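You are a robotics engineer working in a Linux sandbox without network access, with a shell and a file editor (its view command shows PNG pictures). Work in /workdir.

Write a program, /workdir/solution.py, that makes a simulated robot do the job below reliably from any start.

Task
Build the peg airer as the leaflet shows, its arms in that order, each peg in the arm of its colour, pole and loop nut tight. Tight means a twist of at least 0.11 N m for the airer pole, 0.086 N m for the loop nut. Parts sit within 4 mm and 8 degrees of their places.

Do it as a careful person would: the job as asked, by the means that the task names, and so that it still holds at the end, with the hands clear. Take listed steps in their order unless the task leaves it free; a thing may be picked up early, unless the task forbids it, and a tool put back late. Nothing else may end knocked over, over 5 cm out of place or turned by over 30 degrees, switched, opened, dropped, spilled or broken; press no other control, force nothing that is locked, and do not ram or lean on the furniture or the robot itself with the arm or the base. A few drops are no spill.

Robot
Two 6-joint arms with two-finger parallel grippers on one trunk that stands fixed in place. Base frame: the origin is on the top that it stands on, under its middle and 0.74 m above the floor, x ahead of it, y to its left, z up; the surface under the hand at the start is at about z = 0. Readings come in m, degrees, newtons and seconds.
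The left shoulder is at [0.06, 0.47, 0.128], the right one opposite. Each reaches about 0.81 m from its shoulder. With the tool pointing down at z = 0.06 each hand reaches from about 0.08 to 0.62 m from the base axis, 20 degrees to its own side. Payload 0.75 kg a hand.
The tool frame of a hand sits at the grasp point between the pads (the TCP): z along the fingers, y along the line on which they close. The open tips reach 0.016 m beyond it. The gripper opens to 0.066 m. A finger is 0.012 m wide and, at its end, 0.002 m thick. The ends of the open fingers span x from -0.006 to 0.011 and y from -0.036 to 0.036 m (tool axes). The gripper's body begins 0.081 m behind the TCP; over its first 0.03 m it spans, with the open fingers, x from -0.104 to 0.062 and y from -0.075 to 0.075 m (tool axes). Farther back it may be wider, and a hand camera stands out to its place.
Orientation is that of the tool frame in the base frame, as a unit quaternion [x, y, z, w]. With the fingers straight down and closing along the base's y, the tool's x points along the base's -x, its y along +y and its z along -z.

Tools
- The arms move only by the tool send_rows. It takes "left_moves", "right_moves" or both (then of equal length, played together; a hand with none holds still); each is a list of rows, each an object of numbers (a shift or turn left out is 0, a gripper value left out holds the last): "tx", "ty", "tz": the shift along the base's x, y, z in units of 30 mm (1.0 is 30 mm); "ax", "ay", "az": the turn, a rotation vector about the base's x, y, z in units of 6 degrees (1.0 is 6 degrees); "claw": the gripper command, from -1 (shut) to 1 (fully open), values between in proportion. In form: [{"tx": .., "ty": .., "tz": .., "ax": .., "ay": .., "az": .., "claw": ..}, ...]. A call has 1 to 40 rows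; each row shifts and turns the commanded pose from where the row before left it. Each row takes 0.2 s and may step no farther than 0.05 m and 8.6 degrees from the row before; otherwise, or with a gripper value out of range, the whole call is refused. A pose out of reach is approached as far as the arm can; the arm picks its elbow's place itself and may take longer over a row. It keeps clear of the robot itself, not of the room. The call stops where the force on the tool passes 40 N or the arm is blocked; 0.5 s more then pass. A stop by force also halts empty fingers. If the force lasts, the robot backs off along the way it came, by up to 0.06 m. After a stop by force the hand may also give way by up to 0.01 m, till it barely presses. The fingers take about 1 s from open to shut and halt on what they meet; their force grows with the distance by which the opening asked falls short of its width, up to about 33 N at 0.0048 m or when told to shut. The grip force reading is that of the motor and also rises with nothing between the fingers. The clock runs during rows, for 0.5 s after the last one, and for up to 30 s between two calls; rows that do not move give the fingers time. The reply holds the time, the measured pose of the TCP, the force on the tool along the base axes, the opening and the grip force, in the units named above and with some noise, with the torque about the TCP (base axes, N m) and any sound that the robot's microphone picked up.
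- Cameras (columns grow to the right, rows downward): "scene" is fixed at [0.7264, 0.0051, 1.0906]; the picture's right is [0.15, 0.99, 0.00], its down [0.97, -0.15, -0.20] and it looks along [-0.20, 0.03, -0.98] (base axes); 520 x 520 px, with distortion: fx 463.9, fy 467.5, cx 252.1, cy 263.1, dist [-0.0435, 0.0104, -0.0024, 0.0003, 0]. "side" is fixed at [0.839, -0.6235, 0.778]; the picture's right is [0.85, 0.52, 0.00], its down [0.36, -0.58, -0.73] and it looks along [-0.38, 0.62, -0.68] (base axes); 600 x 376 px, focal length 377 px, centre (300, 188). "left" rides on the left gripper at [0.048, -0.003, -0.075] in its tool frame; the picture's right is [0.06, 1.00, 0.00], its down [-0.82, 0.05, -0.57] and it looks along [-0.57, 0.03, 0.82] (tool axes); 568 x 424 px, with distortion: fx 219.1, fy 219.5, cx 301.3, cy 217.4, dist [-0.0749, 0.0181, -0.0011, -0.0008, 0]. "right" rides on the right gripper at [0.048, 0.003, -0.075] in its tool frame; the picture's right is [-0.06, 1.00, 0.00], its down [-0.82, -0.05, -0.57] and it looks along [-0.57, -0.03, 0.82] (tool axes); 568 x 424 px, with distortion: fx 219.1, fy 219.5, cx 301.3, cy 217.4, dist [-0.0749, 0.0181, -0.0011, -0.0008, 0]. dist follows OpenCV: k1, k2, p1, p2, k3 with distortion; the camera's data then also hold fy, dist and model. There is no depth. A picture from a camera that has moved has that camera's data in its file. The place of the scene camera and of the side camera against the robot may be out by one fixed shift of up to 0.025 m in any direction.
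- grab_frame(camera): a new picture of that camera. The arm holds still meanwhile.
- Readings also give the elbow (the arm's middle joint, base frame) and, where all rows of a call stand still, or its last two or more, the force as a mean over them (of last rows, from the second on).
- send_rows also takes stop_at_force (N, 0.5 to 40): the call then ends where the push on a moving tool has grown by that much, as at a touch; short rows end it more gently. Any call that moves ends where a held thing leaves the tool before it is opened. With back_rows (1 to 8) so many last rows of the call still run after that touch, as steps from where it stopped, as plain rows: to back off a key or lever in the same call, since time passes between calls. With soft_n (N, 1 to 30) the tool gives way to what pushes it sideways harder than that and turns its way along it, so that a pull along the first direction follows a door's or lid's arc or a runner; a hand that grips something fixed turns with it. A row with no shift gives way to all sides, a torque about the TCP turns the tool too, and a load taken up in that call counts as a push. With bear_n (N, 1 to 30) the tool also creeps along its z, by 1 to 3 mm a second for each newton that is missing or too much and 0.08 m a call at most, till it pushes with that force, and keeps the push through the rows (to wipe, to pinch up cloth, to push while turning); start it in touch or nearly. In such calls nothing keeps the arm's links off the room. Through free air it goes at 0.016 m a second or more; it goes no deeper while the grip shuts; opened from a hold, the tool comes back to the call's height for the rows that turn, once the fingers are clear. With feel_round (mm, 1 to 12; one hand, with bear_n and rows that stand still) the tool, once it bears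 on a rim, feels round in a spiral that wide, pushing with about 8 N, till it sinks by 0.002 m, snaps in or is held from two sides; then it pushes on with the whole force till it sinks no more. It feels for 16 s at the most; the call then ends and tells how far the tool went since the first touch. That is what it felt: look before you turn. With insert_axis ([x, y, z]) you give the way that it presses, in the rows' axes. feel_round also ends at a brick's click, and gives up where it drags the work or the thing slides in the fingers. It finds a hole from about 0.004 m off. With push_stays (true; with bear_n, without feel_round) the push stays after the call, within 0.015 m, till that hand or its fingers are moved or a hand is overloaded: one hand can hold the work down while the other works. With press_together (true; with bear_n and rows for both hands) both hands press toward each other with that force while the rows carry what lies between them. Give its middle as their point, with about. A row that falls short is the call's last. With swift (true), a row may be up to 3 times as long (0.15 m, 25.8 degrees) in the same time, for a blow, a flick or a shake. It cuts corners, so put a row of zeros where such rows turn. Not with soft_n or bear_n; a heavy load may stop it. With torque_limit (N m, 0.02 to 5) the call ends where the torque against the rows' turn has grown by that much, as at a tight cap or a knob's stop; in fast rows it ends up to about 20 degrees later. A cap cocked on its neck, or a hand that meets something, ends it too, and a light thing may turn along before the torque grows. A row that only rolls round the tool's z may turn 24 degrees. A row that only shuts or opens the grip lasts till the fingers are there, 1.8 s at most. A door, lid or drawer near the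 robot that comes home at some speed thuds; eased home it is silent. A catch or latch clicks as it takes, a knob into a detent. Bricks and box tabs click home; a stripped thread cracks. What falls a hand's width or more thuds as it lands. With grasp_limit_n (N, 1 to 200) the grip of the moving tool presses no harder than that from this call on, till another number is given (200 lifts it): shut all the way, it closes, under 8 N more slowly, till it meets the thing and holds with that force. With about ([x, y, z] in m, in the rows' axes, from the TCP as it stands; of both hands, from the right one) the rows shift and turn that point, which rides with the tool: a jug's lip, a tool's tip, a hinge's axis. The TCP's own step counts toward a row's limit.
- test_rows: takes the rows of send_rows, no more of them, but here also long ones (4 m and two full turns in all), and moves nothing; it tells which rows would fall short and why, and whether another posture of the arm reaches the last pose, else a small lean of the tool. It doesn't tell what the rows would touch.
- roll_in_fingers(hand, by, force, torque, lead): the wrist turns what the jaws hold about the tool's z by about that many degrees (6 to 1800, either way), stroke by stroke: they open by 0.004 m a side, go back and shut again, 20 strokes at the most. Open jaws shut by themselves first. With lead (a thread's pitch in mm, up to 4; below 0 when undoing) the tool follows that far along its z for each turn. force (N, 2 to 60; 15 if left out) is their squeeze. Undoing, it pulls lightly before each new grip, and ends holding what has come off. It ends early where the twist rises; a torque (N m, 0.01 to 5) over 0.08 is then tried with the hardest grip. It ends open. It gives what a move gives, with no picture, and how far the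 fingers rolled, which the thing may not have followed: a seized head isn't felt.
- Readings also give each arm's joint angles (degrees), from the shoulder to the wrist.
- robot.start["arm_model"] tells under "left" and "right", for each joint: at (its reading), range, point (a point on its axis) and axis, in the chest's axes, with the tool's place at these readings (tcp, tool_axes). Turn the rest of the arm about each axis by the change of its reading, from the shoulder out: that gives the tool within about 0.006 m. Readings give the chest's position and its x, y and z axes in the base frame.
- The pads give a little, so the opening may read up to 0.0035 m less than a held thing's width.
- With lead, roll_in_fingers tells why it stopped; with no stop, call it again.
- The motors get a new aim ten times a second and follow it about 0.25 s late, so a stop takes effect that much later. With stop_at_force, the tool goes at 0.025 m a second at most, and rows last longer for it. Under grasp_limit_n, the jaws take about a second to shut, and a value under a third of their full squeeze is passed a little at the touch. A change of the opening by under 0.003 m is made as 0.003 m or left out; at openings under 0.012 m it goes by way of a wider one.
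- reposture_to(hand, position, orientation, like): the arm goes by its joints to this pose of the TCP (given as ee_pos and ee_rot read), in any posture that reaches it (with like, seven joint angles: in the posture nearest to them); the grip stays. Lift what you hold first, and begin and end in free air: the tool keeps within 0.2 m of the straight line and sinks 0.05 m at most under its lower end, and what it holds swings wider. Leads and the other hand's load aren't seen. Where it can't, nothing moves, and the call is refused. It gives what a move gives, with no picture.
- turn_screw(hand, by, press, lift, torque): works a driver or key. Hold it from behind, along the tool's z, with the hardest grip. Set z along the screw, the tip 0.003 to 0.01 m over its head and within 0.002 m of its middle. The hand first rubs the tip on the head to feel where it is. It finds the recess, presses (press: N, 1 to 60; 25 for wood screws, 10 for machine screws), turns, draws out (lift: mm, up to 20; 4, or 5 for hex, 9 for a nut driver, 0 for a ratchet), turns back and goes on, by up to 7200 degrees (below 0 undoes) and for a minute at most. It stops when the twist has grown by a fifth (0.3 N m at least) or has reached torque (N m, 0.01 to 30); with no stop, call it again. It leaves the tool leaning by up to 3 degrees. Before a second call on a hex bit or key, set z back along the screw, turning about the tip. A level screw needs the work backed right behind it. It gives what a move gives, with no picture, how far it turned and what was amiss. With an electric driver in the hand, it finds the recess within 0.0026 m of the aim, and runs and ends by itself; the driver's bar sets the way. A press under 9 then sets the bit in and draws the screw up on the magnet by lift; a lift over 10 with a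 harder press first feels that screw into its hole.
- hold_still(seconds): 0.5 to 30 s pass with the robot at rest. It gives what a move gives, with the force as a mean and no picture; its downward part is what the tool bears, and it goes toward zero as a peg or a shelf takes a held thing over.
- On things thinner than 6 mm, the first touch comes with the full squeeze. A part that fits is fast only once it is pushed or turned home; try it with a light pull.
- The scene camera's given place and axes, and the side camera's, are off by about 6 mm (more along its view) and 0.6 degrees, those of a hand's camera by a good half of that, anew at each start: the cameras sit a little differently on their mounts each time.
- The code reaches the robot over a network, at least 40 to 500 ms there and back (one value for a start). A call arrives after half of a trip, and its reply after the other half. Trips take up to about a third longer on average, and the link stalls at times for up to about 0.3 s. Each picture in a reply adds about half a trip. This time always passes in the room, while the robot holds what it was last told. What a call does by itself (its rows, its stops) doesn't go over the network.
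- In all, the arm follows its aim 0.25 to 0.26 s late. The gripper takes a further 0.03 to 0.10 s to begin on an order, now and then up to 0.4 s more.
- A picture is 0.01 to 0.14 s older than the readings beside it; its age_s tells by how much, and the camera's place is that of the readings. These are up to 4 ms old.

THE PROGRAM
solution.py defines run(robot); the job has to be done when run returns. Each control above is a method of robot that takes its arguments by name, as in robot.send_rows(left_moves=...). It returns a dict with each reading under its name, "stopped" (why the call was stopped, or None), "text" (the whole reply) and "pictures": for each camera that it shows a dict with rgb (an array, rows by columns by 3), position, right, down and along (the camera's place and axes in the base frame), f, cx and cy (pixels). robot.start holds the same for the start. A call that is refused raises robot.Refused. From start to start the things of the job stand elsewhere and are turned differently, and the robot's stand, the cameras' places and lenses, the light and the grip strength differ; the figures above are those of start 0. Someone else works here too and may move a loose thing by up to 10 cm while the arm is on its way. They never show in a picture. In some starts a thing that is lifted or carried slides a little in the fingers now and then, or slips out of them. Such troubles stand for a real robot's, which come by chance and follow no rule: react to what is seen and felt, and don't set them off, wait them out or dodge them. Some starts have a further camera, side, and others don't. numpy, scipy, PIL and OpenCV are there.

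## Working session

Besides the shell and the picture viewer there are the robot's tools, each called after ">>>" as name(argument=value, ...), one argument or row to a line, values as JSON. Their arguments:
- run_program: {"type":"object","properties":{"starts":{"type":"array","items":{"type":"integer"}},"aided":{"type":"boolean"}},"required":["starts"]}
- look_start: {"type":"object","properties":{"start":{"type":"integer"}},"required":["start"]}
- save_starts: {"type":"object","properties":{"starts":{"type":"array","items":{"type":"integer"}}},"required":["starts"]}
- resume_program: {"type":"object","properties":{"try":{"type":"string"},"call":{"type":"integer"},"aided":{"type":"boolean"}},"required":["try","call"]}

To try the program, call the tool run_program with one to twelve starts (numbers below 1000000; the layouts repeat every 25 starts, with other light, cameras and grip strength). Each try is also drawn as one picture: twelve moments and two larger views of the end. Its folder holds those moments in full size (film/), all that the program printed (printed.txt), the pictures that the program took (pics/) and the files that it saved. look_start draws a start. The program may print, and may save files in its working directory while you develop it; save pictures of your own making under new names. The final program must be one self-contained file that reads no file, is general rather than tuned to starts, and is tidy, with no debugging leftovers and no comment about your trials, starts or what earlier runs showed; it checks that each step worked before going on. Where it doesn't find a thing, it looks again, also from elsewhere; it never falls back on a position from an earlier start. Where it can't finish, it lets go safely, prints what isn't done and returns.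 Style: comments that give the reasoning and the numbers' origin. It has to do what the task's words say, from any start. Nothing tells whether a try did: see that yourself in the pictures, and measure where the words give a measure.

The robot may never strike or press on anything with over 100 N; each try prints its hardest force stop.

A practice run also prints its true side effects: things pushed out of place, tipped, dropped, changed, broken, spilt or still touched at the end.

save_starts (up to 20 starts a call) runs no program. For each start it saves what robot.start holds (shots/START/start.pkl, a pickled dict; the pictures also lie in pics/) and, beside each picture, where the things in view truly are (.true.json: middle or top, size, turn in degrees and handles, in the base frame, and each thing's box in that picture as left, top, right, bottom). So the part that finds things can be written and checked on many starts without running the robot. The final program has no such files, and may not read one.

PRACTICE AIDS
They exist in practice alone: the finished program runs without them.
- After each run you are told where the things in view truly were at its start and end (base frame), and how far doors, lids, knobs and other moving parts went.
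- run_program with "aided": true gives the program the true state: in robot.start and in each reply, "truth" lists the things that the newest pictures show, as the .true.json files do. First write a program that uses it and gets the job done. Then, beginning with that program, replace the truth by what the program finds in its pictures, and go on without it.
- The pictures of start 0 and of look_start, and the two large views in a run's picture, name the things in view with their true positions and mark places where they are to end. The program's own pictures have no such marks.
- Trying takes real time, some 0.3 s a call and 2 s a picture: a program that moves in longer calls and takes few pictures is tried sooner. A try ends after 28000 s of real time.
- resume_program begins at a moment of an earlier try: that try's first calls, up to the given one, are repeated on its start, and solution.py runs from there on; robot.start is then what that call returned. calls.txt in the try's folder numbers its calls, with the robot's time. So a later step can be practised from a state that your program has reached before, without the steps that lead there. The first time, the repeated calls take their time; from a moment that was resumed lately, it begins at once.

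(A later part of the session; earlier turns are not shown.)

```bash
cd /workdir && sed -n '245,612p' src/g_job.py
```

```text
        seen = (self.see_bar(base, views) if base.kind == 'arm' else
                self.refit([base], views, (1.5, 1.5, 0.2, 0.1, 0.1, 3), frame(place)))
        if not seen and self.in_sight([base], views[-1:]) and not self.see_airer(views):
            self.foot.strayed = True
            raise Trouble('the airer is not where it was')

    def see_peg(self, peg, views):
        """Measures how high and how tilted a peg stands in its ring."""
        bar = self.mates[peg]
        if not self.see_bar(bar, views):
            return False
        peg.T = self.place(peg, bar)
        ring = peg.T @ frame(55 * MM * Z)
        # It may be part of the way home, rest on its push fit, or lean to any side with its clip caught on the ring.
        caught = [ring @ frame(R=rz(side) @ ry(17)) @ frame([3 * MM, 0, 23 * MM]) @ inv(ring)
                  for side in range(0, 360, 45)]
        return self.refit([peg], views, (0.4, 0.4, 3, 4, 4, 0), ring, [frame(Z * up * MM) for up in (5, 11)] + caught)

    def still_there(self, body, views, spread, enough):
        """Whether the views show a built part about where it was."""
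        turns = (-3, 3) if body.colour in COLOURS else (-60, -30, 30, 60, 90) if body is self.nut else ()
        if body.kind == 'peg' and len(views) > 1:
            enough = 0.47   # an empty ring alone matches about 0.4 of a peg's outline
        return self.refit([body], views, spread, None, swings(self.foot.T, rz, turns), enough)

    def inspect(self, views):
        """Checks that the airer is as it should be, as far as the views show it: above all its newest part."""
        if not self.see_airer(views) and self.in_sight([self.foot], views):
            self.foot.strayed = True
            raise Trouble('the airer is not where it was')
        for body in [body for body in self.built[:-1] if body.colour in COLOURS] + self.built[-1:]:
            place = body.T
            if self.in_sight([body], views) and not self.still_there(body, views, (1.5, 1.5, 3, 2, 2, 4), 0.25):
                self.search(body)
            if apart(body.T, place)[0] > (0.025 if body.kind == 'peg' else 0.015):
                self.built.remove(body)
                raise Trouble(f'the {body} is not in its place')
            body.T = place

    def find_airer(self):
        """Looks for the airer anew. Its round foot shows no turn, so the last known one is the best guess."""
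        turn = self.foot.T[:3, :3]
        views = self.search(self.foot)
        self.foot.T = frame(self.foot.T[:3, 3], turn)
        self.inspect(views)

    def hover(self, arm, T, body, alone=True):
        """Brings the tool to T, over a part of the airer, and measures that part from there."""
        self.move(arm, arm.joints(T), alone)
        before, views = body.T, [self.look(arm)]
        self.see_airer(views)
        seen = (self.see_peg(body, views) if body.kind == 'peg' else
                self.refit([body], views, (2, 2, 0.5, 0.3, 0.3, 8), body.T @ GRIPS[body.kind][0].pose))
        if not seen or apart(body.T, before)[0] > 0.025:
            self.foot.strayed = True
            raise Trouble(f'the {body} is not where it was')

    # ------------------------------------------------------------ taking and placing

    def take(self, arm, body, way):
        """Measures the body from close by and takes hold of it. False if it was not where it was thought to be."""
        planned, retreat = way.tool(body), way.retreat(body)
        self.move(arm, arm.joints(shifted(planned, retreat)))
        views, body.glimpses = body.glimpses + [self.look(arm)], []
        # One view gives no depth, so the body is taken to be at its known height.
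        tilt = 0.3 if body.T[2, 2] > 0.99 else 3
        if not self.in_sight([body], views[-1:]):
            arm.line(shifted(planned, 0.03 * unit(retreat)))
            views.append(self.look(arm))
        # A poor fit leads to a search; once that has borne the place out, less is asked of the next one.
        enough = 0.6 if body.colour == 'white' else 0.5 if body.kind == 'arm' else 0.4
        enough = max(enough - 0.08 * len(self.scene.shunned), 0.38)
        spread = 4, 4, 0.5 if len(views) == 1 else 2, tilt, tilt, 5
        if not self.refit([body], views, spread, frame((body.T @ way.grip.pose)[:3, 3]), enough=enough):
            self.scene.shunned.append(planned)
            self.search(body)
            return False
        distance, angle = apart(way.tool(body), planned)
        # The fingers may have only 4 mm to spare, so a larger correction needs a new plan.
        if distance > 4 * MM or angle > 8:
            body.glimpses = views[-1:]
            return False
        self.close_on(arm, body, way)
        return True

    def close_on(self, arm, body, way):
        """Moves the open fingers straight onto the body, and shuts them."""
        T, grip = way.tool(body), way.grip
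        arm.jaws(grip.width + 2 * way.spare)
        arm.retreat = way.retreat(body)
        arm.line(shifted(T, unit(arm.retreat) * MM))
        arm.settle(PAD, apply(T, PAD))
        off = apply(inv(arm.tool()) @ T, PAD) - PAD
        arm.pinch(body, grip.width)
        arm.load, arm.grip, arm.chances, arm.source = body, grip, 0, apply(arm.tool(), PAD)
        # Shutting centres the body between the fingers, but not along the pads.
        arm.gripped = arm.held = frame(off * [1, 0, 1]) @ inv(T) @ body.T

    def hand_over(self, giver, mounts):
        """Passes a load to the other hand, which takes it in a way that suits one of the mounts."""
        taker, body = giver.other, giver.load
        giver.chances -= 1
        T, way = self.scene.meeting(giver, mounts)
        self.move(giver, giver.joints(T))
        self.see_load(giver)
        self.move(taker, taker.joints(shifted(way.tool(body), way.retreat(body))), False)
        self.refit([body], [self.look(taker)], (3, 3, 3, 1.5, 1.5, 1.5), body.T @ way.grip.pose)
        self.close_on(taker, body, way)
        taker.chances, taker.retreat = 2, None
        giver.load, giver.retreat = None, -giver.grip.rise * T[:3, 2]
        giver.jaws(OPEN)
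        self.withdraw(giver)

    def withdraw(self, arm):
        """Takes the hand back to free air; a rise starts with the shoulder alone, or its lag would drag the hand
        sideways.
        """
        retreat, arm.retreat = arm.retreat, None
        T = shifted(arm.tool(), retreat)
        if retreat[2] > 0.4 * norm(retreat):
            arm.sink(-6 * MM)
        arm.line(arm.raised(T, 0) if arm.joints(T, 0.6) is None else T)

    def let_go(self, arm):
        """Opens just enough to miss the neighbours (or the nut's loop, which is 36 mm wide), and withdraws."""
        body, arm.load = arm.load, None
        body.T = arm.tool() @ arm.held
        arm.jaws(48 * MM if body is self.nut else arm.grip.width + 8 * MM)
        self.withdraw(arm)

    def see_load(self, arm, steady=False):
        """Measures how the load sits in the fingers, where it may have slid down or swung about the pads.

        It is steady if it has been neither carried nor touched since the last look.
        """
        view, body = self.look(arm), arm.load
        tool = arm.tool(view.q)
        body.T, pads = tool @ arm.gripped, tool @ frame(PAD)
        spread = 2, 0.7, 2, 1, 2 if steady else 4, 1
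        # A peg's head is so thin that, held crosswise, it may sit askew between the pads.
        skews = swings(pads, rz, (-8, 8)) if body.kind == 'peg' and abs(arm.gripped[2, 2]) < 0.9 else ()
        support = self.refit([body], [view], spread, pads, skews, 0.3)
        if support < 0.8 and not steady and self.in_sight([body], [view]):
            # A swing runs nearly along the line of sight and is easily imagined, so it has to fit clearly better.
            moves = swings(pads, ry, (-48, -36, -24, -12, 12, 24, 36, 48))
            self.refit([body], [view], spread, pads, moves, max(support + 0.13, 0.5))
        arm.held = inv(tool) @ body.T
        distance, angle = apart(arm.gripped @ arm.grip.pose, arm.held @ arm.grip.pose)
        if distance > 4 * MM or angle > 7:
            arm.gripped = arm.held
        if angle > 18:
            raise Trouble(f'the {body} has swung in the fingers')
        return view

    def carry(self, arm, goal, rise):
        """Brings the load to that height over the handiest of the goal's look-alike turns, and returns that one."""
        body = arm.load
        goals = [goal @ frame(R=rz(turn)) for turn in range(0, 360, PERIOD[body.kind])]
        tools = [shifted(T, 6 * MM * Z) @ inv(arm.held) for T in goals]
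        costs = self.scene.costs(arm, tools, [rise * Z] * len(goals), arm.grip.width + 8 * MM, lenient=True)
        if costs.min() == np.inf:
            raise Trouble(f'the {body} cannot be placed as it is held')
        self.move(arm, arm.joints(shifted(tools[costs.argmin()], rise * Z)))
        return goals[costs.argmin()]

    def put_down(self, arm, pose):
        """Hangs the load in the rack or, by feel, lays it on the table."""
        if arm.load.kind == 'peg' and pose[2, 2] > 0.9 and pose[2, 3] > 8 * MM:
            return self.hang_up(arm, pose)
        pose = self.carry(arm, pose, 0.03)
        self.see_load(arm)
        arm.retreat = 0.04 * Z
        arm.line(shifted(pose, 3 * MM * Z) @ inv(arm.held))
        place = apply(pose @ inv(arm.held), PAD)
        arm.seat(PAD, place, rim=1, floor=place[2], press=4 * MM, widest=-1)     # no rim to find, so no circling
        self.let_go(arm)

    def set_back(self, arm):
        """Lowers a load that the fingers caught again higher up onto what broke its fall, and lets it go."""
        here, place = apply(arm.tool(), PAD), arm.source
        if norm((here - place)[:2]) > 0.02:
            place = np.r_[here[:2], place[2]]
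        arm.grip, arm.chances, arm.load.strayed = arm.grip._replace(width=arm.width), 0, True
        arm.retreat = arm.grip.rise * Z
        arm.seat(PAD, place, place[2], place[2], 5 * MM, 3.5 * MM)
        self.let_go(arm)

    def unload(self, arm):
        """Sets the load down on the first free place that suits the way it is held."""
        scene, body = self.scene, arm.load
        holes = scene.free_holes(body) if body.kind == 'peg' and arm.chances > -2 else []
        places = [poses for rest in STOPS[body.kind] for poses in scene.free_places(body, [arm], rest)]
        for pose in itertools.chain(holes, *places):
            if scene.costs(arm, [shifted(pose, 6 * MM * Z) @ inv(arm.held)], [0.08 * Z], arm.width + 0.01)[0] < np.inf:
                return self.put_down(arm, pose)
        arm.chances = 1
        raise Trouble(f'there is no safe place for the {body}')

    def shift(self, body):
        """Moves a loose part away, to where it can be taken for its place: a peg, for even the farthest ring."""
        spot, rise = self.scene.canopy.T[:3, 3], SEATS[body.kind].clear + HOVER
        arms, turn = (self.arms[::-1], 270) if body.kind == 'arm' else (self.arms, bearing(spot - self.left.shoulder))
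        goal = frame(spot, rz(turn)) @ next(T for part, T in self.places.items() if part.kind == body.kind)
        for _ in range(3):
            if body.strayed:
                self.search(body)
            mounts = self.scene.wanted(arms[0], body, goal, rise)
            plan = self.scene.detour(arms, body, mounts, rise) or self.scene.detour(arms, body, mounts, rise, True)
            if not plan:
                break
            taker, way, stop = plan
            if self.take(taker, body, way):
                self.withdraw(taker)
                return self.put_down(taker, stop)
        raise Trouble(f'the {body} cannot be moved out of the way')

    def fetch(self, arm, body, goal):
        """Gets the body into that arm's fingers, or failing that the other's, in a way that suits the goal."""
        arms, rise = sorted(self.arms, key=lambda other: other is not arm), SEATS[body.kind].clear + HOVER
        for _ in range(8):
            if body.strayed:
                self.search(body)
            plan = self.scene.plan(arms, body, goal, rise)
            if not plan and any(then.min() < np.inf for _, then in self.scene.mounts(arm, body, goal, rise)):
                # It may be hemmed in. Pegs topple at a touch, so they are moved away rather than shaved past.
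                gaps = {part: body.distance(apply(part.T, part.points)).min()
                        for part in self.places if part not in (body, *self.built)}
                near = sorted((part for part in gaps if gaps[part] < 0.03),
                              key=lambda part: (part.kind != 'peg', gaps[part]))
                if not near or near[0].kind != 'peg':
                    plan = self.scene.plan(arms, body, goal, rise, lenient=True)
                if not plan and near:
                    self.shift(near[0])
                    continue
            if not plan:
                if arm is self.left and body.T[1, 3] < self.foot.T[1, 3]:
                    # It has rolled to where the airer is in the left arm's way.
                    return self.fetch(self.right, body, goal)
                break
            taker, way, stop = plan
            if self.take(taker, body, way):
                taker.chances = 2 * (stop is None)
                self.withdraw(taker)
                if stop is None:
                    return
                self.put_down(taker, stop)
        body.strayed = True
        raise Trouble(f'the {body} cannot be picked up')

    def line_up(self, arm, base, offset):
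        """Brings the load to 5 mm over the rim of its place, which is given in the frame of the base.

        Returns that place as it was turned, and the point of the load that meets the rim: a peg's shank, or the bottom
        of any other part.
        """
        clear, rim, _ = SEATS[arm.load.kind]
        arm.chances -= 1
        goal = upright(base.T @ offset)
        offset = offset @ inv(goal) @ self.carry(arm, goal, clear + HOVER)
        arm.retreat = HOVER * Z
        # Load and base are measured twice on the way down, each time in one picture, so that the arm's errors cancel.
        views, guess = [], base.T
        for heights in ([clear], [rim]) if clear == rim else ([clear, rim + 4 * MM], [rim]):
            views.append(self.see_load(arm, steady=bool(views)))
            base.T = guess
            self.see_base(base, views, goal[:3, 3])
            goal = upright(base.T @ offset)
            for height in heights:
                over = shifted(goal, (height + 5 * MM) * Z)
                distance, angle = apart(arm.tool() @ arm.held, over)
                if distance > 4 * MM or angle > 1.5:
                    arm.line(over @ inv(arm.held))
                arm.retreat = (clear + HOVER - height) * Z
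        lead = Z * (clear - rim)
        arm.settle(apply(arm.held, lead), apply(over, lead), height=2.5 * MM)
        arm.retreat = (clear + HOVER) * Z
        return offset, lead

    def insert(self, arm, base, offset):
        """Sets the load in at its place, given in the frame of the base, and returns that place as it was turned."""
        body = arm.load
        clear, rim, floor = SEATS[body.kind]
        offset, lead = self.line_up(arm, base, offset)
        place = apply(upright(base.T @ offset), lead)
        met = arm.seat(apply(arm.held, lead), place, place[2] + rim, place[2] + floor,
                       (4.5 if body.kind == 'arm' else 7) * MM, (4 if base.kind == 'arm' else 6) * MM)
        view = self.see_load(arm)
        if base.kind == 'arm':
            self.see_bar(base, [view])
        off = apply(body.T, lead) - apply(base.T @ offset, lead)
        note('  height', off / MM, met)
        # A part that sits on the rim is still high; a peg may lean in its ring, since pressing will right it.
        leeway = 7 * MM if base.kind == 'arm' else max(3 * MM, 0.3 * (rim - floor))
        if not met or norm(off[:2]) > 9 * MM or off[2] > floor + leeway:
            arm.retreat = (clear + HOVER - off[2]) * Z
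            raise Trouble(f'the {body} did not go in')
        arm.retreat = max(clear + HOVER, arm.grip.rise) * Z
        return offset

    def hang_up(self, arm, hole):
        """Lets a peg drop into the rack once its shank is 4 mm in; fingers that touched the rack would drag it."""
        peg, rack = arm.load, self.scene.rack
        offset, shank = self.line_up(arm, rack, inv(rack.T) @ hole)
        mouth = apply(rack.T @ offset, SEATS['peg'].clear * Z)
        if arm.seat(apply(arm.held, shank), mouth, rim=mouth[2], floor=0, press=5 * MM, widest=4 * MM, beyond=4 * MM):
            raise Trouble(f'the {peg} did not go in')
        self.let_go(arm)
        peg.T = rack.T @ offset

    def persist(self, step, *arguments):
        """Runs a step; after a mishap it backs the hands off and runs it again."""
        self.scene.shunned = []
        for tries_left in range(9, -1, -1):
            try:
                for arm in self.arms:
                    self.back_off(arm)
                if self.scene.rack.strayed:
                    self.search(self.scene.rack)
                for arm in self.arms:
                    if arm.load and arm.chances <= 0:
                        self.unload(arm)
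                if self.foot.strayed:
                    self.find_airer()
                return step(*arguments)
            except Trouble as trouble:
                note('TROUBLE', trouble)
                self.mishaps += 1
                self.scene.shunned.append(self.bound_for)
                if not tries_left or self.mishaps > 30:
                    raise

    def back_off(self, arm):
        """Frees a hand from wherever a step left it."""
        if arm.load is self.foot:
            arm.load = None
        if arm.has_slipped():
            self.set_back(arm)
        if arm.retreat is not None:
            if not arm.load:
                arm.jaws(arm.width + 0.012)
            self.withdraw(arm)

    def mount(self, arm, body, base):
        """Fetches a part, sets it in on its base, and checks that it stays there."""
        if body in self.built:
            return
        note('mount', body)
        goal = self.place(body, base)
        if body not in (arm.load, arm.other.load):
            self.fetch(arm, body, goal)
        if body.kind == 'arm':
            # A bar that was picked up from its side or back goes to the other hand, and comes back the right way up.
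            if arm.load is body and arm.grip.drawback == np.inf:
                self.hand_over(arm, RELAYS)
            if arm.other.load is body:
                self.hand_over(arm.other, self.scene.mounts(arm, body, goal, SEATS[body.kind].clear + HOVER))
        elif arm.other.load is body:
            arm = arm.other
        self.places[body] = self.places[base] @ self.insert(arm, base, inv(self.places[base]) @ self.places[body])
        self.built.append(body)
        if body.kind in ('pole', 'nut', 'peg'):
            self.loose.add(body)
        self.let_go(arm)
        self.inspect([self.look(arm)])

    # ------------------------------------------------------------ the steps

    def drag_foot(self):
```

```bash
cd /workdir && sed -n '765,940p' src/g_job.py; for s in 703 709; do echo; echo $s; paste <(grep grab_frame runs/057_start$s/calls.txt | cut -d' ' -f1,2) <(ls runs/057_start$s/pics/*.png | grep -v /000_ | xargs -n1 basename) | awk '$2>1130 && $2<1950 {printf "%s/%d/%s ", $1,$2,substr($3,1,5)}'; done
```

```text
        self.mount(self.left, self.nut, self.disc)
        # Strokes of half a turn bring the fingers back to either side of the loop.
        self.screw(self.nut, 180, 2200)

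    def reach_head(self, arm, peg, T, retreat, alone=True):
        """Puts the open fingers round the head of a peg in its ring, and returns where that head is when it is home."""
        self.hover(arm, shifted(T, retreat), peg, alone)
        head = apply(peg.T, HEAD)
        arm.jaws(HEAD_WIDTH + 0.014)
        arm.retreat = retreat
        arm.line(shifted(T, head + MM * Z - apply(T, PAD)))
        arm.settle(PAD, head, height=1.5 * MM)
        return apply(self.place(peg, self.mates[peg]), HEAD)

    def press_pair(self, peg):
        """Presses the peg home while the other hand does the same to one across the airer.

        A peg takes 5 to 25 N, and 10 N on one ring alone would tip the airer over. Both are held by the head, which
        keeps them from jamming askew. The push grows in steps, and only a second try goes to the top of that range.
        """
        arms, k, hardest = [self.right, self.left], self.pegs.index(peg), 28 if self.tries[peg] else 20
        options = []
        for partner in self.pegs[k - 2], self.pegs[k - 3]:
            for pair in (peg, partner), (partner, peg):
                cost, holds = self.scene.presses(arms, pair, [self.place(peg, self.foot) for peg in pair])
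                options.append((cost + 2 * (partner not in self.loose), pair, holds))
        cost, pair, holds = min(options, key=first)
        note('press', *pair, np.array([o[0] for o in options]), [round(np.arccos(-T[2, 2]) / DEG) for T, _ in holds or ()])
        if cost == np.inf:
            raise Trouble(f'the {peg} cannot be pressed home')
        homes = {}
        for arm, peg, hold in reversed(list(zip(arms, pair, holds))):
            homes[arm] = self.reach_head(arm, peg, *hold, alone=arm is self.left)
        for arm, peg in zip(arms, pair):
            arm.pinch(peg, HEAD_WIDTH)
            _, rim, floor = homes[arm][2] + np.array(SEATS['peg'])
            height = apply(arm.tool(), PAD)[2]
            if height > rim + 2 * MM:
                # A peg that is caught by its clip is first stood up and let down onto its push fit.
                arm.settle(PAD, np.r_[homes[arm][:2], height], height=4 * MM)
                arm.seat(PAD, homes[arm], rim, floor, 4 * MM, 4 * MM)
        # The bars bend under the push, so a head that is home reads 2 mm low; that hand then eases off by 5 N.
        bear, proud = [arm.pressing(PAD) for arm in arms], np.full(2, np.inf)
        for force in range(4, hardest + 1, 4):
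            before = proud
            proud = np.array([bear[k](force - 5 * (before[k] < -2 * MM)) - homes[arms[k]][2] for k in (0, 1)])
            note('  proud', proud / MM, [arm.width for arm in arms])
            if max(before + proud) < -2.5 * MM:
                break
        self.tries.update(pair)
        self.askew = {}
        for arm in arms:
            arm.steer(arm.aims([arm.q]))
        for arm in arms:
            arm.jaws(HEAD_WIDTH + 0.014)
        for arm in arms:
            self.withdraw(arm)
        for arm, peg in zip(arms, pair):
            self.check_peg(peg, [self.look(arm)])
        peek(self, pair)

    def check_peg(self, peg, views):
        """Notes whether the peg is home, if the views show it; the limits keep inside the task's 4 mm and 8 degrees."""
        self.see_airer(views)
        if self.in_sight([peg], views) and self.see_peg(peg, views):
            proud = apply(peg.T - self.place(peg, self.mates[peg]), HEAD)[2]
            note('  home?', peg, proud / MM, np.arccos(peg.T[2, 2]) / DEG)
            (self.loose.add if proud > 2.2 * MM or peg.T[2, 2] < np.cos(7 * DEG) else self.loose.discard)(peg)
        self.stand_airer(self.foot.T)

    def fit_peg(self):
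        """Sets the next peg into the ring of its colour or, once all are in, presses one home."""
        missing = [peg for peg in self.pegs if peg not in self.built]
        if missing:
            # Taking up a lying peg may nudge the tray, which would topple one that stands beyond it off the table.
            # So the upright ones go first, from the far edge inward.
            peg = max(missing, key=lambda peg: (peg.strayed, peg.T[2, 2] + peg.T[0, 3]))
            peg = self.left.load or self.right.load or peg
            self.mount(self.left, peg, self.mates[peg])
        else:
            self.press_pair(min((peg for peg in self.pegs if peg in self.loose), key=self.tries.__getitem__))

    def pegs_to_do(self):
        return any(peg not in self.built or peg in self.loose and self.tries[peg] < 3 for peg in self.pegs)

    def check_all(self):
        """Looks the whole airer over from above the nut, in three directions, and notes what is left to put right."""
        arm, views = self.left, []
        nut = self.nut.T[:3, 3]
        above = arm.joints(arm.raised(frame(nut, pointing(bearing(nut - arm.shoulder))), 0.08))
        for roll in (-120, 0, 120):
            self.move(arm, None if above is None else above + JOINT[5] * roll)
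            views.append(self.look(arm))
        self.inspect(views)
        for peg in self.pegs:
            self.check_peg(peg, views)
        # A bar can swing 4 degrees in its pocket, which is 9 mm at its ring and over 4 mm at its middle. The pockets
        # are hidden now, so the tongues' mean shift tells the hub's turn; the nut has dragged them 0.2 mm clockwise.
        poses = []
        for bar in self.bars:
            place = bar.T
            if self.refit([bar], views, (1, 2, 1, 0.5, 0.5, 4), place, swings(place, rz, (-3, 3))):
                poses.append(inv(place) @ bar.T)
            bar.T = place
        if len(poses) == len(self.bars):
            hub_turn = (np.mean([T[1, 3] for T in poses]) + 0.2 * MM) / POCKET
            skews = {bar: (T[1, 0] - hub_turn) * RING for bar, T in zip(self.bars, poses)}
            note('skew', np.array(list(skews.values())) / MM)
            self.askew = {bar: skew for bar, skew in skews.items() if abs(skew) > 2.7 * MM and self.tries[bar] < 2}

    def straighten(self):
        """Swings each skewed bar back into line with its pocket, by the head of its peg."""
        while self.askew:
            bar, skew = self.askew.popitem()
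            peg = self.mates[bar]
            self.tries[bar] += 1
            options = [(*self.scene.presses([arm], [peg], [self.place(peg, self.foot)]), arm) for arm in self.arms]
            _, holds, arm = min(options, key=first)
            note('straighten', bar, skew / MM, arm.name)
            if holds:
                home = self.reach_head(arm, peg, *holds[0])
                point = apply(inv(arm.tool()), home) * [1, 0, 1]
                arm.pinch(peg, HEAD_WIDTH)
                arm.settle(point, home - skew * bar.T[:3, 1], 0.7 * MM, 4 * MM)
                arm.jaws(HEAD_WIDTH + 0.014)
                self.withdraw(arm)
                self.stand_airer(self.foot.T)

    def build(self):
        """The steps, in the leaflet's order."""
        scene = self.scene
        self.survey()
        spy('survey', self)
        standing = [apply(thing.T, thing.points) for thing in scene.things] + [[arm.shoulder for arm in self.arms]]
        scene.table = Delaunay(np.concatenate(standing)[:, :2])
        scene.canopy = Body('canopy', None, frame(scene.work_spot(self.arms, self.leaflet, self.trays)))
        note('spot', scene.canopy.T[:3, 3] / MM)
        self.persist(self.clear_spot)
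        self.persist(self.drag_foot)
        self.persist(self.fit_pole)
        direction = self.handy_pocket()
        self.persist(self.fit_hub, direction)
        while set(self.bars) - set(self.built):
            self.persist(self.fit_bar, direction)
        self.persist(self.mount, self.left, self.disc, self.hub)
        self.persist(self.fit_nut)
        while self.pegs_to_do() or self.askew:
            while self.pegs_to_do():
                self.persist(self.fit_peg)
            self.persist(self.straighten)
            self.persist(self.check_all)

    def finish(self):
        """Empties the hands, brings them clear and says what is not done."""
        # The second round is for a hand that met a mishap, or had the other one in its way.
        for last_round, arm in itertools.product((False, True), self.arms):
            try:
                self.back_off(arm)
                if arm.load:
                    self.unload(arm)
                self.move(arm, PARK, False)
            except Trouble as trouble:
                if last_round:
                    print(f'The {arm.name} hand is not clear: {trouble}.')
        for part in self.pole, self.hub, *self.bars, self.disc, self.nut, *self.pegs:
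            if part not in self.built or part in self.loose:
                print(f'Not done: the {part} is not {"fast" if part in self.built else "fitted"}.')


def run(robot):
    job = Job(robot)
    try:
        job.build()
    except Trouble as trouble:
        print(f'Stopped, because {trouble}.')
    job.finish()

703
658/1131/1141_ 782/1320/1144_ 784/1327/1147_ 792/1344/1149_ 795/1349/1151_ 806/1361/1153_ 811/1370/1156_ 813/1379/1159_ 824/1398/1162_ 827/1402/1164_ 836/1412/1167_ 841/1421/1170_ 843/1431/1172_ 852/1449/1174_ 855/1453/1176_ 870/1470/1178_ 875/1479/1180_ 877/1489/1182_ 887/1506/1185_ 890/1511/1187_ 904/1527/1189_ 909/1536/1191_ 911/1546/1193_ 927/1572/1195_ 930/1586/1197_ 933/1600/1200_ 935/1605/1204_ 937/1614/1206_ 940/1625/1208_ 942/1631/1210_ 944/1637/1213_ 946/1643/1216_ 948/1650/1219_ 950/1658/1221_ 952/1664/1223_ 955/1676/1226_ 957/1682/1228_ 959/1684/1230_ 961/1688/1232_ 963/1694/1234_ 965/1703/1237_ 967/1711/1239_ 970/1722/1242_ 973/1739/1244_ 975/1747/1246_ 977/1752/1248_ 979/1758/1250_ 982/1774/1252_ 985/1788/1254_ 988/1802/1257_ 990/1806/1260_ 992/1816/1262_ 995/1826/1264_ 997/1833/1266_ 999/1839/1269_ 1001/1845/1273_ 1003/1851/1276_ 1005/1859/1278_ 1007/1865/127_r 1010/1878/1280_ 1012/1884/1283_ 1014/1886/1285_ 1016/1890/1287_ 1018/1896/1289_ 1020/1905/1291_ 1022/1912/1293_ 1025/1924/1295_ 1028/1941/1298_ 1030/1949/1300_ 
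709
742/1134/417_r 745/1139/428_r 760/1152/430_r 765/1159/448_r 767/1170/453_r 775/1186/463_r 778/1191/465_r 791/1202/474_r 796/1208/476_r 798/1218/492_r 807/1234/497_r 810/1238/506_r 823/1250/509_r 828/1259/519_r 830/1269/521_r 837/1283/537_r 840/1288/542_r 851/1297/546_l 855/1305/557_l 858/1309/559_l 870/1322/574_l 875/1329/579_l 877/1338/582_l 881/1349/593_l 898/1375/595_l 904/1388/608_l 922/1418/613_l 932/1435/615_l 946/1460/735_l 958/1480/737_l 972/1505/750_l 978/1518/753_l 999/1550/764_l 1005/1563/769_l 1022/1590/771_l 1030/1606/784_l 1049/1639/792_l 1060/1658/795_l 1083/1694/810_l 1085/1697/815_l 1088/1709/817_l 1093/1721/826_l 1123/1765/829_l 1125/1767/842_l 1128/1780/847_l 1132/1790/849_l 1151/1821/858_l 1160/1837/862_l 1177/1867/875_l 1188/1886/880_l 1207/1918/882_l 1216/1934/889_l 
```

```bash
cd /workdir && sed -n '1,375p' src/f_plan.py
```

```text
# ---------------------------------------------------------------- planning

def skin(low, high):
    """Points at most 18 mm apart on the faces of a box that is given in mm."""
    P = np.array(list(itertools.product(*[np.linspace(a, b, (b - a) // 18 + 2) for a, b in zip(low, high)])))
    return P[((P == low) | (P == high)).any(1)] * MM


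# The hand, for keeping clear of things: its two slides, the camera and the motor, after the robot's description.
HOUSING = np.concatenate([skin((-35, 24, -110), (30, 75, -62)), skin((-35, -75, -110), (30, -24, -62)),
                          skin((30, -25, -112), (62, 25, -72)), skin((-112, -28, -140), (30, 28, -81))])
# A finger: its four edges from the tip up, its outer flank between them, and its knuckle.
EDGES = np.linspace([(8, 0, 16), (8, 2.5, 16), (-1, 0, 16), (-1, 2.5, 16)],
                    [(20, 0, -37), (20, 22, -37), (-28, 0, -54), (-28, 22, -54)], 10) * MM
FINGER = np.concatenate([*EDGES, *np.linspace(EDGES[2:, 1], EDGES[2:, 3], 5)[1:-1], KNUCKLE])
# The middle of the pads in the tool's frame: the ends of the fingers lie 3 mm off its axis and 16 mm beyond the TCP.
PAD = np.array([3, 0, 9]) * MM

# The ways to hold each part: where the pads go on it, its width there, the hand's turns and leans to choose from (see
# pointing), how far to rise to get clear, a cost for using it to set the part in (infinite: only for moving it about),
# and by how much the pads stay short of that point.
Grip = collections.namedtuple('Grip', 'pose width turns leans rise drawback short', defaults=[0, 0])
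ALL_ROUND = range(0, 360, 12)
CROSSWISE = [*range(-144, -47, 8), *range(48, 145, 8)]
FALLEN_BAR = {(x, roll): Grip(frame(np.array([x, 0, 25]) * MM, rx(roll)), width * MM, (0, 180), range(-48, 49, 8),
                              0.05, np.inf, 2 * MM)
              for x in (28, 48, 76, 88) for roll, width in ((90, 14), (-90, 14), (180, 12))}
GRIPS = {
    # The foot is wider than the jaws, so it is dragged by its stud.
    'foot': [Grip(frame(Z * 30.7 * MM), 8 * MM, (*range(66, 115, 12), *range(246, 295, 12)), range(-32, 33, 8), 0.05)],
    'pole': [Grip(frame(Z * 79 * MM), 22 * MM, ALL_ROUND, range(-120, 121, 10), 0.095)],
    'hub': [Grip(frame(Z * 33 * MM), 22 * MM, ALL_ROUND, range(-40, 41, 5), 0.05)],
    # A bar is held near its tongue, which a slip then moves least; one that has fallen over, from its side or back.
    'arm': [Grip(frame(np.array([13, 0, 25]) * MM), 12 * MM, (0, 180), range(-42, 43, 4), 0.04),
            Grip(frame(np.array([44, 0, 25]) * MM), 12 * MM, (0, 180), range(-42, 43, 4), 0.04, 4),
            *FALLEN_BAR.values()],
    'disc': [Grip(frame(Z * 10 * MM), 52 * MM, ALL_ROUND, range(-40, 41, 5), 0.05)],
    # The fingers pass on either side of the nut's loop, or come from the side when it lies flat.
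    'nut': [Grip(frame(Z * 11 * MM), 26 * MM, (0, 180), range(-120, 121, 5), 0.07),
            Grip(frame(Z * 11 * MM), 26 * MM, (-30, -15, 15, 30, 150, 165, 195, 210), range(-40, 41, 5), 0.07, 3),
            Grip(frame(Z * 7 * MM), 26 * MM, (90, 270), CROSSWISE, 0.07),
            Grip(frame(Z * 7 * MM), 26 * MM, ALL_ROUND, CROSSWISE, 0.05, np.inf)],
    # A peg goes by its head; one that lies awkwardly, by its clip (9 by 16 mm) or with the fingertips.
    'peg': [Grip(frame(Z * 70 * MM), 26 * MM, ALL_ROUND, range(-144, 145, 8), 0.08),
            Grip(frame(Z * 75 * MM), 26 * MM, ALL_ROUND, range(-48, 49, 8), 0.08, 1),
            Grip(frame(Z * 38 * MM), 12 * MM, ALL_ROUND, CROSSWISE, 0.05, np.inf),
            Grip(frame(Z * 70 * MM), 26 * MM, ALL_ROUND, CROSSWISE, 0.04, np.inf, 5 * MM)],
}
# A fallen bar is righted between the hands. One lifts it near the tongue (beside a tray's rim, with the fingertips),
# and the other takes it from underneath nearer the ring, which leaves its top free. Each grip comes with a cost by turn
# and lean. Its least lean away from the ring leaves room for the second hand, or keeps the fingers 4 mm off the ring.
OFF_RING = np.outer([1, -1], FALLEN_BAR[28, 90].leans)
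LIFTS = [(FALLEN_BAR[x, roll]._replace(short=short * MM), np.where(OFF_RING >= least, x / 20 + short / 3, np.inf))
         for x, roll, least in ((28, 90, 0), (28, -90, 0), (28, 180, 24), (48, 90, 8), (48, -90, 8), (48, 180, 32))
         for short in (2, 7)]
RELAYS = [(FALLEN_BAR[x, 180], np.where(OFF_RING >= least, cost, np.inf))
          for x, least, cost in ((88, -32, 0), (76, -48, 1))]
# The poses in which a part can be let go on the table, to take it another way.
STOPS = {'pole': [frame(), frame(Z * 11 * MM, ry(90))], 'hub': [frame()], 'disc': [frame()],
         'nut': [frame(), frame(Z * 14 * MM, rx(100))], 'peg': [frame(Z * 7 * MM, ry(85)), frame()],
         'arm': [frame(Z * MM, ry(7.5)), frame(Z * 32 * MM, rx(180)),
                 *[frame(Z * 6 * MM, ry(-4) @ rx(roll)) for roll in (90, -90)]]}
HEAD, HEAD_WIDTH = 76 * MM * Z, 26 * MM     # the top of a peg
# The turn after which a part fits again; round parts are tried every 12 degrees.
PERIOD = {'foot': 360, 'pole': 12, 'hub': 72, 'arm': 360, 'disc': 12, 'nut': 12, 'peg': 12}
# The hand's lean at which its camera sees both the part and the place it goes to, and the leeway on that.
LIKED_LEAN = {'pole': (0, 10), 'hub': (5, 25), 'arm': (-18, 20), 'disc': (5, 25), 'nut': (0, 20), 'peg': (25, 45)}


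def grasp(grip, turn, lean):
    """The tool's frame in the frame of the part."""
    return grip.pose @ frame(R=pointing(turn, lean)) @ frame(-PAD - grip.short * Z)


class Way(collections.namedtuple('Way', 'cost turn lean spare slanted grip')):
    """A way to take a part: indices into the grip's turns and leans, the gap beside each finger, and whether the hand
    comes along its fingers rather than from above.
    """

    def tool(self, body):
        return body.T @ grasp(self.grip, self.grip.turns[self.turn], self.grip.leans[self.lean])

    def retreat(self, body):
        return self.grip.rise * (-self.tool(body)[:3, 2] if self.slanted else Z)


def cheapest(ways, then):
    """The least cost, with its way, of taking a part and then doing what costs then[turn, lean]."""
    return min([(way.cost + then[way.turn, way.lean], way) for way in ways], default=(np.inf, None))


def approach(arm, T, retreat, lenient=False):
    """Postures along a straight retreat from the tool frame T, or None where the arm cannot follow it."""
    path = []
    for share in (0, 0.2, 0.55, 1):
        q = arm.joints(shifted(T, retreat * share), 0.604 if lenient else 0.598)
        if q is None or (path and max(abs(q - path[-1])) > 30):
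            return None
        # Leave room for corrections: off the joints' ends, a folded elbow and a straight wrist.
        if q[2] > 141 or not 15 - 5 * lenient < q[4] < 118 + 3 * lenient or max(abs(q[[3, 5]])) > 160 + 8 * lenient:
            return None
        path.append(q)
    return path


def spheres(arm, path, width):
    """The centres of spheres that cover the arm in each posture of the path, and their radii."""
    hand = np.concatenate(fingers(FINGER, min(width, OPEN)) + [HOUSING])
    P = []
    for q in path:
        T, (_, (shoulder, _, elbow, wrist, _, _), axes) = arm.tool(q), arm.chain(q)
        crook, wide = shoulder + rz(q[0]) @ ry(q[1]) @ (UPPER_ARM * Z), 18 * MM * axes[2]
        bends = [shoulder, crook + wide, elbow + wide, elbow - wide, crook - wide, shoulder,
                 elbow, wrist, apply(T, -0.14 * Z)]
        links = np.delete(np.linspace(bends[:-1], bends[1:], 8), [2, 5], 1).reshape(-1, 3)
        P.append(np.r_[apply(T, hand), links])
    return np.array(P), np.repeat([0, 5 * MM, 40 * MM], [2 * len(FINGER), len(HOUSING), len(links)])


class Limb:
    """An arm as an obstacle for the other one."""

    def __init__(self, arm, path, spare=0.02):
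        P, radius = spheres(arm, path, OPEN)
        self.T, self.points, self.radius = frame(), P.reshape(-1, 3), np.tile(radius, len(P)) + spare
        self.tree = KDTree(self.points)

    def distance(self, P):
        distance, nearest = self.tree.query(P)
        return distance - self.radius[nearest]


class Scene:
    """What is on the table, and how to move among it. Lenient plans accept closer shaves, as a last resort."""

    def __init__(self):
        self.things = []
        self.shunned = []       # tool frames at which something went wrong; a new try keeps off them
        self.rack = None        # the parts tray, with its rack for five pegs
        self.table = None       # the area that is surely table top: the hull of all that stands on it
        self.canopy = None      # the room that the airer needs

    def gaps(self, P, radius, skip=None):
        """The least gap of each set of spheres to the table and to each thing, up to 40 mm."""
        gaps = [(P[..., 2] - radius).min(-1)]
        for thing in self.things:
            if thing is not skip:
                corners, margin = apply(thing.T, thing.points), 0.04 + radius[:, None]
                near = np.all((P > corners.min(0) - margin) & (P < corners.max(0) + margin), -1)
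                distance = np.ones(near.shape)
                distance[near] = thing.distance(P[near])
                gaps.append((distance - radius).min(-1))
        return np.minimum(np.stack(gaps, -1), 0.04)

    def arm_gaps(self, arm, path, width):
        return self.gaps(*spheres(arm, path, width), arm.load)

    def body_gaps(self, body, poses):
        return self.gaps(np.array([apply(T, body.points) for T in poses]), np.zeros(len(body.points)), body)

    def route(self, arm, goal):
        """A path by the joints to the goal, which lifts the shoulder on the way as far as it takes to pass clear."""
        t = np.linspace(0, 1, 41)[:, None]
        best = 0, None
        for lift, fold in itertools.product((0, 4, 8, 13, 20, 30, 40), (0, 0.8)):
            path = arm.q + (goal - arm.q) * (t - 0.9 * np.sin(2 * np.pi * t) / (2 * np.pi))
            path += np.sin(np.pi * t) * [0, -lift, np.clip(135 - path[20, 2], 0, fold * lift), 0, 0, 0]
            gaps = self.arm_gaps(arm, path, arm.width)
            if arm.load:
                gaps = np.minimum(gaps, self.body_gaps(arm.load, [arm.tool(q) @ arm.held for q in path]))
            # Ask for 25 mm of air, but near either end only for what the hand has there.
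            needed = np.clip(np.minimum(gaps[0] + 0.08 * t, gaps[-1] + 0.08 * (1 - t)), MM, 0.025)
            room = np.min(1 + (gaps - needed)[2:-2] / np.maximum(needed[2:-2], 5 * MM))
            best = max(best, (room, path), key=first)
            if room > 0.85:
                break
        if best[1] is None:
            note('  route', arm.q, goal, gaps.min(0) / MM, gaps.argmin(0))
            raise Trouble(f'the {arm.name} arm has no clear way')
        return best[1]

    def costs(self, arm, tools, retreats, width, lenient=False):
        """How awkward each tool frame is to come to and leave; infinite where it cannot be done."""
        tips = np.concatenate(fingers(FINGER[:4], width))
        paths = [approach(arm, T, retreat, lenient) if T[2, 2] < 0.1 and apply(T, tips)[:, 2].min() > -MM else None
                 for T, retreat in zip(tools, retreats)]
        reached = [k for k, path in enumerate(paths) if path]
        costs = np.full(len(paths), np.inf)
        if reached:
            q = np.array([paths[k] for k in reached])
            # At the end of its retreat the hand opens wide, to look.
            gaps = np.min([self.arm_gaps(arm, q[:, k], OPEN if k == 3 else width) for k in range(4)], 0)
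            # Rolls near their ends, a stretched elbow and a straight wrist make the hand less exact.
            strain = (q[..., 3] / 200) ** 2 + (q[..., 5] / 250) ** 4
            strain += ((np.maximum([52, 40] - q[..., [2, 4]], 0) / [15, 30]) ** 2).sum(-1)
            crowding = 3 * np.exp(-gaps / (6 * MM)).sum(1)
            costs[reached] = np.where(gaps.min(1) > (-4 * MM if lenient else MM), strain.max(1) + crowding, np.inf)
            for k, T in itertools.product(reached, self.shunned):
                distance, angle = apart(tools[k], T)
                costs[k] += 3 * (distance < 0.1) * max(1 - angle / 25, 0)
        return costs

    @contextlib.contextmanager
    def imagining(self, absent=(), present=()):
        """The scene without some of its things and with some others."""
        real = self.things
        self.things = [thing for thing in real if thing not in absent] + list(present)
        try:
            yield
        finally:
            self.things = real

    def grasps(self, arm, grip, pose, spare, slanted=False, lenient=False):
        """The cost of each grasp, by turn and lean, on a body in that pose."""
        tools = [pose @ grasp(grip, turn, lean) for turn in grip.turns for lean in grip.leans]
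        retreats = [grip.rise * (-T[:3, 2] if slanted else Z) for T in tools]
        costs = self.costs(arm, tools, retreats, grip.width + 2 * spare, lenient)
        # Nothing but the body may come between the fingertips as they shut.
        shut = np.vstack([np.vstack(fingers(FINGER[:12], grip.width + more)) for more in (4 * MM, spare + 2 * MM)])
        reached = np.flatnonzero(costs < np.inf)
        if len(reached):
            gaps = self.gaps(np.array([apply(tools[k], shut) for k in reached]), np.zeros(len(shut)))
            costs[reached[gaps.min(1) < -MM]] = np.inf
        return costs.reshape(-1, len(grip.leans))

    def lifts(self, body, retreat):
        """Whether the body comes free along the retreat; what it stands or hangs in only lets it go straight up."""
        gaps = self.body_gaps(body, [shifted(body.T, retreat * share) for share in np.linspace(0, 1, 26)])
        return np.all((gaps[0] < -2 * MM) & (body.T[2, 2] > 0.98 and norm(retreat[:2]) == 0) | (gaps[5:] > -MM))

    def picks(self, arm, body, grip, lenient=False):
        """Each way to take the body up from where it is."""
        ways = []
        for spare, slanted in [(8 * MM, False), (4 * MM, False), (5 * MM, True)]:
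            if not ways if slanted else self.lifts(body, grip.rise * Z):
                costs = self.grasps(arm, grip, body.T, spare, slanted, lenient) + (spare < 8 * MM)
                for i, j in np.argwhere(costs < np.inf):
                    way = Way(costs[i, j], i, j, spare, slanted, grip)
                    if not slanted or self.lifts(body, way.retreat(body)):
                        ways.append(way)
        return ways

    def puts(self, arm, body, grip, pose, rise):
        """The cost, by the grasp's turn and lean, of letting go in that pose or in one that looks alike."""
        period = PERIOD[body.kind]
        turns = grip.turns if period == 360 else ALL_ROUND
        with self.imagining([body]):
            costs = self.grasps(arm, grip._replace(turns=turns, rise=rise), shifted(pose, 6 * MM * Z), 4 * MM)
        return np.array([costs[abs(wrap(np.array(turns) - turn, period)) <= 6].min(0) for turn in grip.turns])

    def holes(self):
        """The poses of pegs that hang in the rack."""
        return [self.rack.T @ frame(hole.middle + 9.5 * MM * Z) for hole in SHAPES['holes'][0]]

    def free_holes(self, peg):
        """Those in which the peg would touch nothing but the rack, the farthest from the airer first."""
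        holes = [T for T in self.holes() if np.sum(self.body_gaps(peg, [T]) < 4 * MM) == 1]
        return sorted(holes, key=lambda T: -apart(T, self.canopy.T)[0])

    def free_places(self, body, arms, rest):
        """Poses in which the body can rest on the table or a tray, the roomiest places first."""
        def distance(P):
            return np.min([thing.distance(P) for thing in self.things if thing is not body], 0)

        corners = apply(rest, body.points)
        rest = shifted(rest, -(corners.min(0) + corners.max(0)) / 2 * [1, 1, 0])
        radius = min(np.ptp(corners, axis=0)[:2].max() / 2 + 0.012, 0.05)
        patch = np.concatenate([circle(24) * r for r in np.linspace(0, radius, 6)])
        P = np.array(list(itertools.product(np.arange(0.28, 0.7, 0.02), np.arange(-0.6, 0.6, 0.02), (0, 4 * MM))))
        # A place has level ground under it, nothing on it, and is well outside the airer.
        on_table = self.table.find_simplex((P[:, None] + patch)[..., :2]).min(1) >= 0
        borne = (P[:, 2] == 0) | (distance(P[:, None] + patch - MM * Z).max(1) < 0)
        empty = distance(P[:, None] + np.r_[patch + MM * Z, patch + 0.015 * Z]).min(1) > 0
        P = P[on_table & borne & empty & (norm(P - self.canopy.T[:3, 3]) > 0.22)]
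        headroom = distance(P[:, None] + np.outer(np.arange(0.09, 0.3, 0.04), Z)).min(1)
        P, worth = P[headroom > 0.03], headroom[headroom > 0.03]
        # A hand can lean most freely about 0.45 m from its shoulder.
        for arm in arms:
            worth -= 2 * (norm((P - arm.shoulder)[:, :2]) - 0.45) ** 2
        for _ in range(8):
            if len(P):
                best = P[worth.argmax()]
                poses = [frame(best, rz(turn)) @ rest for turn in range(0, 360, 30)]
                shadows = [apply(T, body.points) * [1, 1, 0] + (best[2] + 2 * MM) * Z for T in poses]
                yield [T for T, S in zip(poses, shadows)
                       if distance(S).min() > MM and self.table.find_simplex(S[:, :2]).min() >= 0]
                P, worth = P[norm(P - best) > 0.06], worth[norm(P - best) > 0.06]

    def mounts(self, arm, body, goal, rise):
        """For each grip that will do for setting the body in, the cost by the grasp's turn and lean."""
        def poor_view(leans):
            liked, within = LIKED_LEAN[body.kind]
            # At a lean of about -33 degrees the camera looks straight down a peg, whose head then hides the ring.
            return ((leans - liked) / within) ** 2 + 6 * (body.kind == 'peg') * (abs(leans + 33) < 20)

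        return [(grip, self.puts(arm, body, grip, goal, rise) + poor_view(np.array(grip.leans)) + grip.drawback)
                for grip in GRIPS[body.kind] if grip.drawback < np.inf]

    def wanted(self, arm, body, goal, rise):
        """The grips, with their costs, that a loose part has to be taken by."""
        return LIFTS if body.kind == 'arm' and body.T[2, 2] < 0.8 else self.mounts(arm, body, goal, rise)

    def plan(self, arms, body, goal, rise, lenient=False):
        """How to take the body so that the first arm can set it in at goal: (arm, way, where to put it down first)."""
        mounts = self.wanted(arms[0], body, goal, rise)
        cost, way = min((cheapest(self.picks(arms[0], body, grip, lenient), then) for grip, then in mounts), key=first)
        if cost < np.inf:
            note('  direct', body, cost, way.grip.leans[way.lean], way[3:5], way.grip.drawback, lenient)
            return arms[0], way, None
        return self.detour(arms, body, mounts, rise, lenient)

    def retake(self, arm, body, mounts):
        """The least cost of taking an imagined body for one of the mounts."""
        with self.imagining(present=[body]):
            return min(np.min(self.grasps(arm, grip, body.T, 8 * MM) + then) for grip, then in mounts)

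    def detour(self, arms, body, mounts, rise, lenient=False):
        """How to move the body to where the first arm can take it for one of the mounts: (arm, way, pose), or None.

        Pegs go into the rack if they can. The search ends at a good enough cost, and grows less choosy as it goes on.
        """
        # A peg that stands on its tip topples at a touch, so it is given a wide berth.
        standing = [peg for peg in self.things if peg.kind == 'peg' and peg.T[2, 3] < 3 * MM and peg.T[2, 2] > 0.9]
        berths = [Body('berth', None, peg.T) for peg in standing if peg is not body and not lenient]
        rests = STOPS[body.kind][:1 if body.kind == 'peg' else None]
        if body.kind == 'arm':
            # Close over the table the hand has no room to roll a bar onto another face.
            rests = [max(rests, key=lambda rest: rest[2, :3] @ body.T[2, :3])]
        for arm, grip in itertools.product(arms, GRIPS[body.kind]):
            ways = self.picks(arm, body, grip, lenient)
            if not ways:
                continue
            best, enough = (np.inf, None, None), 10
            with self.imagining([body], [self.canopy, *berths]):
                holes = self.free_holes(body) if grip is GRIPS['peg'][0] else []
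                places = [self.free_places(body, {arm, arms[0]}, rest) for rest in rests]
                for stops in itertools.chain([holes], *places):
                    for stop in stops:
                        cost, way = cheapest(ways, self.mounts(arm, body, stop, rise)[0][1] if stops is holes else
                                             self.puts(arm, body, grip, stop, 0.04))
                        if cost < best[0]:
                            cost += self.retake(arms[0], Body(body.kind, body.colour, stop), mounts)
                            best = min(best, (cost, way, stop), key=first)
                    if best[0] < enough:
                        break
                    enough += 0.5
            if best[0] < np.inf:
                note('  via', body, best[2][:3, 3] / MM, best[2][2, 2], best[0], grip.leans[best[1].lean], grip.width, grip.short, lenient)
                return arm, *best[1:]

    def meeting(self, giver, mounts):
        """The giver's tool frame and the other hand's way, for passing a load over so that it suits one of the mounts.

        The hands meet midway between the arms, a bar's length above the pole.
        """
        body, best = giver.load, (np.inf, None, None)
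        for turn, pitch, roll in itertools.product(range(0, 360, 30), range(-75, 76, 30), range(0, 360, 30)):
            pose = frame([0.42, 0, 0.32], rz(turn) @ ry(pitch) @ rx(roll)) @ frame(-body.points.mean(0))
            T = pose @ inv(giver.held)
            retreat = -giver.grip.rise * T[:3, 2]
            cost = self.costs(giver, [T], [retreat], OPEN)[0]
            if cost < best[0]:
                offered = Body(body.kind, body.colour, pose), Limb(giver, approach(giver, T, retreat), 0.012)
                with self.imagining([body], offered):
                    for grip, then in mounts:
                        costs = cost + self.grasps(giver.other, grip, pose, 10 * MM, True) + then
                        way = Way(costs.min(), *np.unravel_index(costs.argmin(), costs.shape), 10 * MM, True, grip)
                        best = min(best, (way.cost, T, way), key=first)
        if best[0] == np.inf:
            raise Trouble(f'the {body} cannot be handed over')
        note('  meet', giver.name, best[0], giver.joints(best[1]), best[2].grip.leans[best[2].lean], best[2].grip.pose[0, 3] / MM)
        return best[1:]
```

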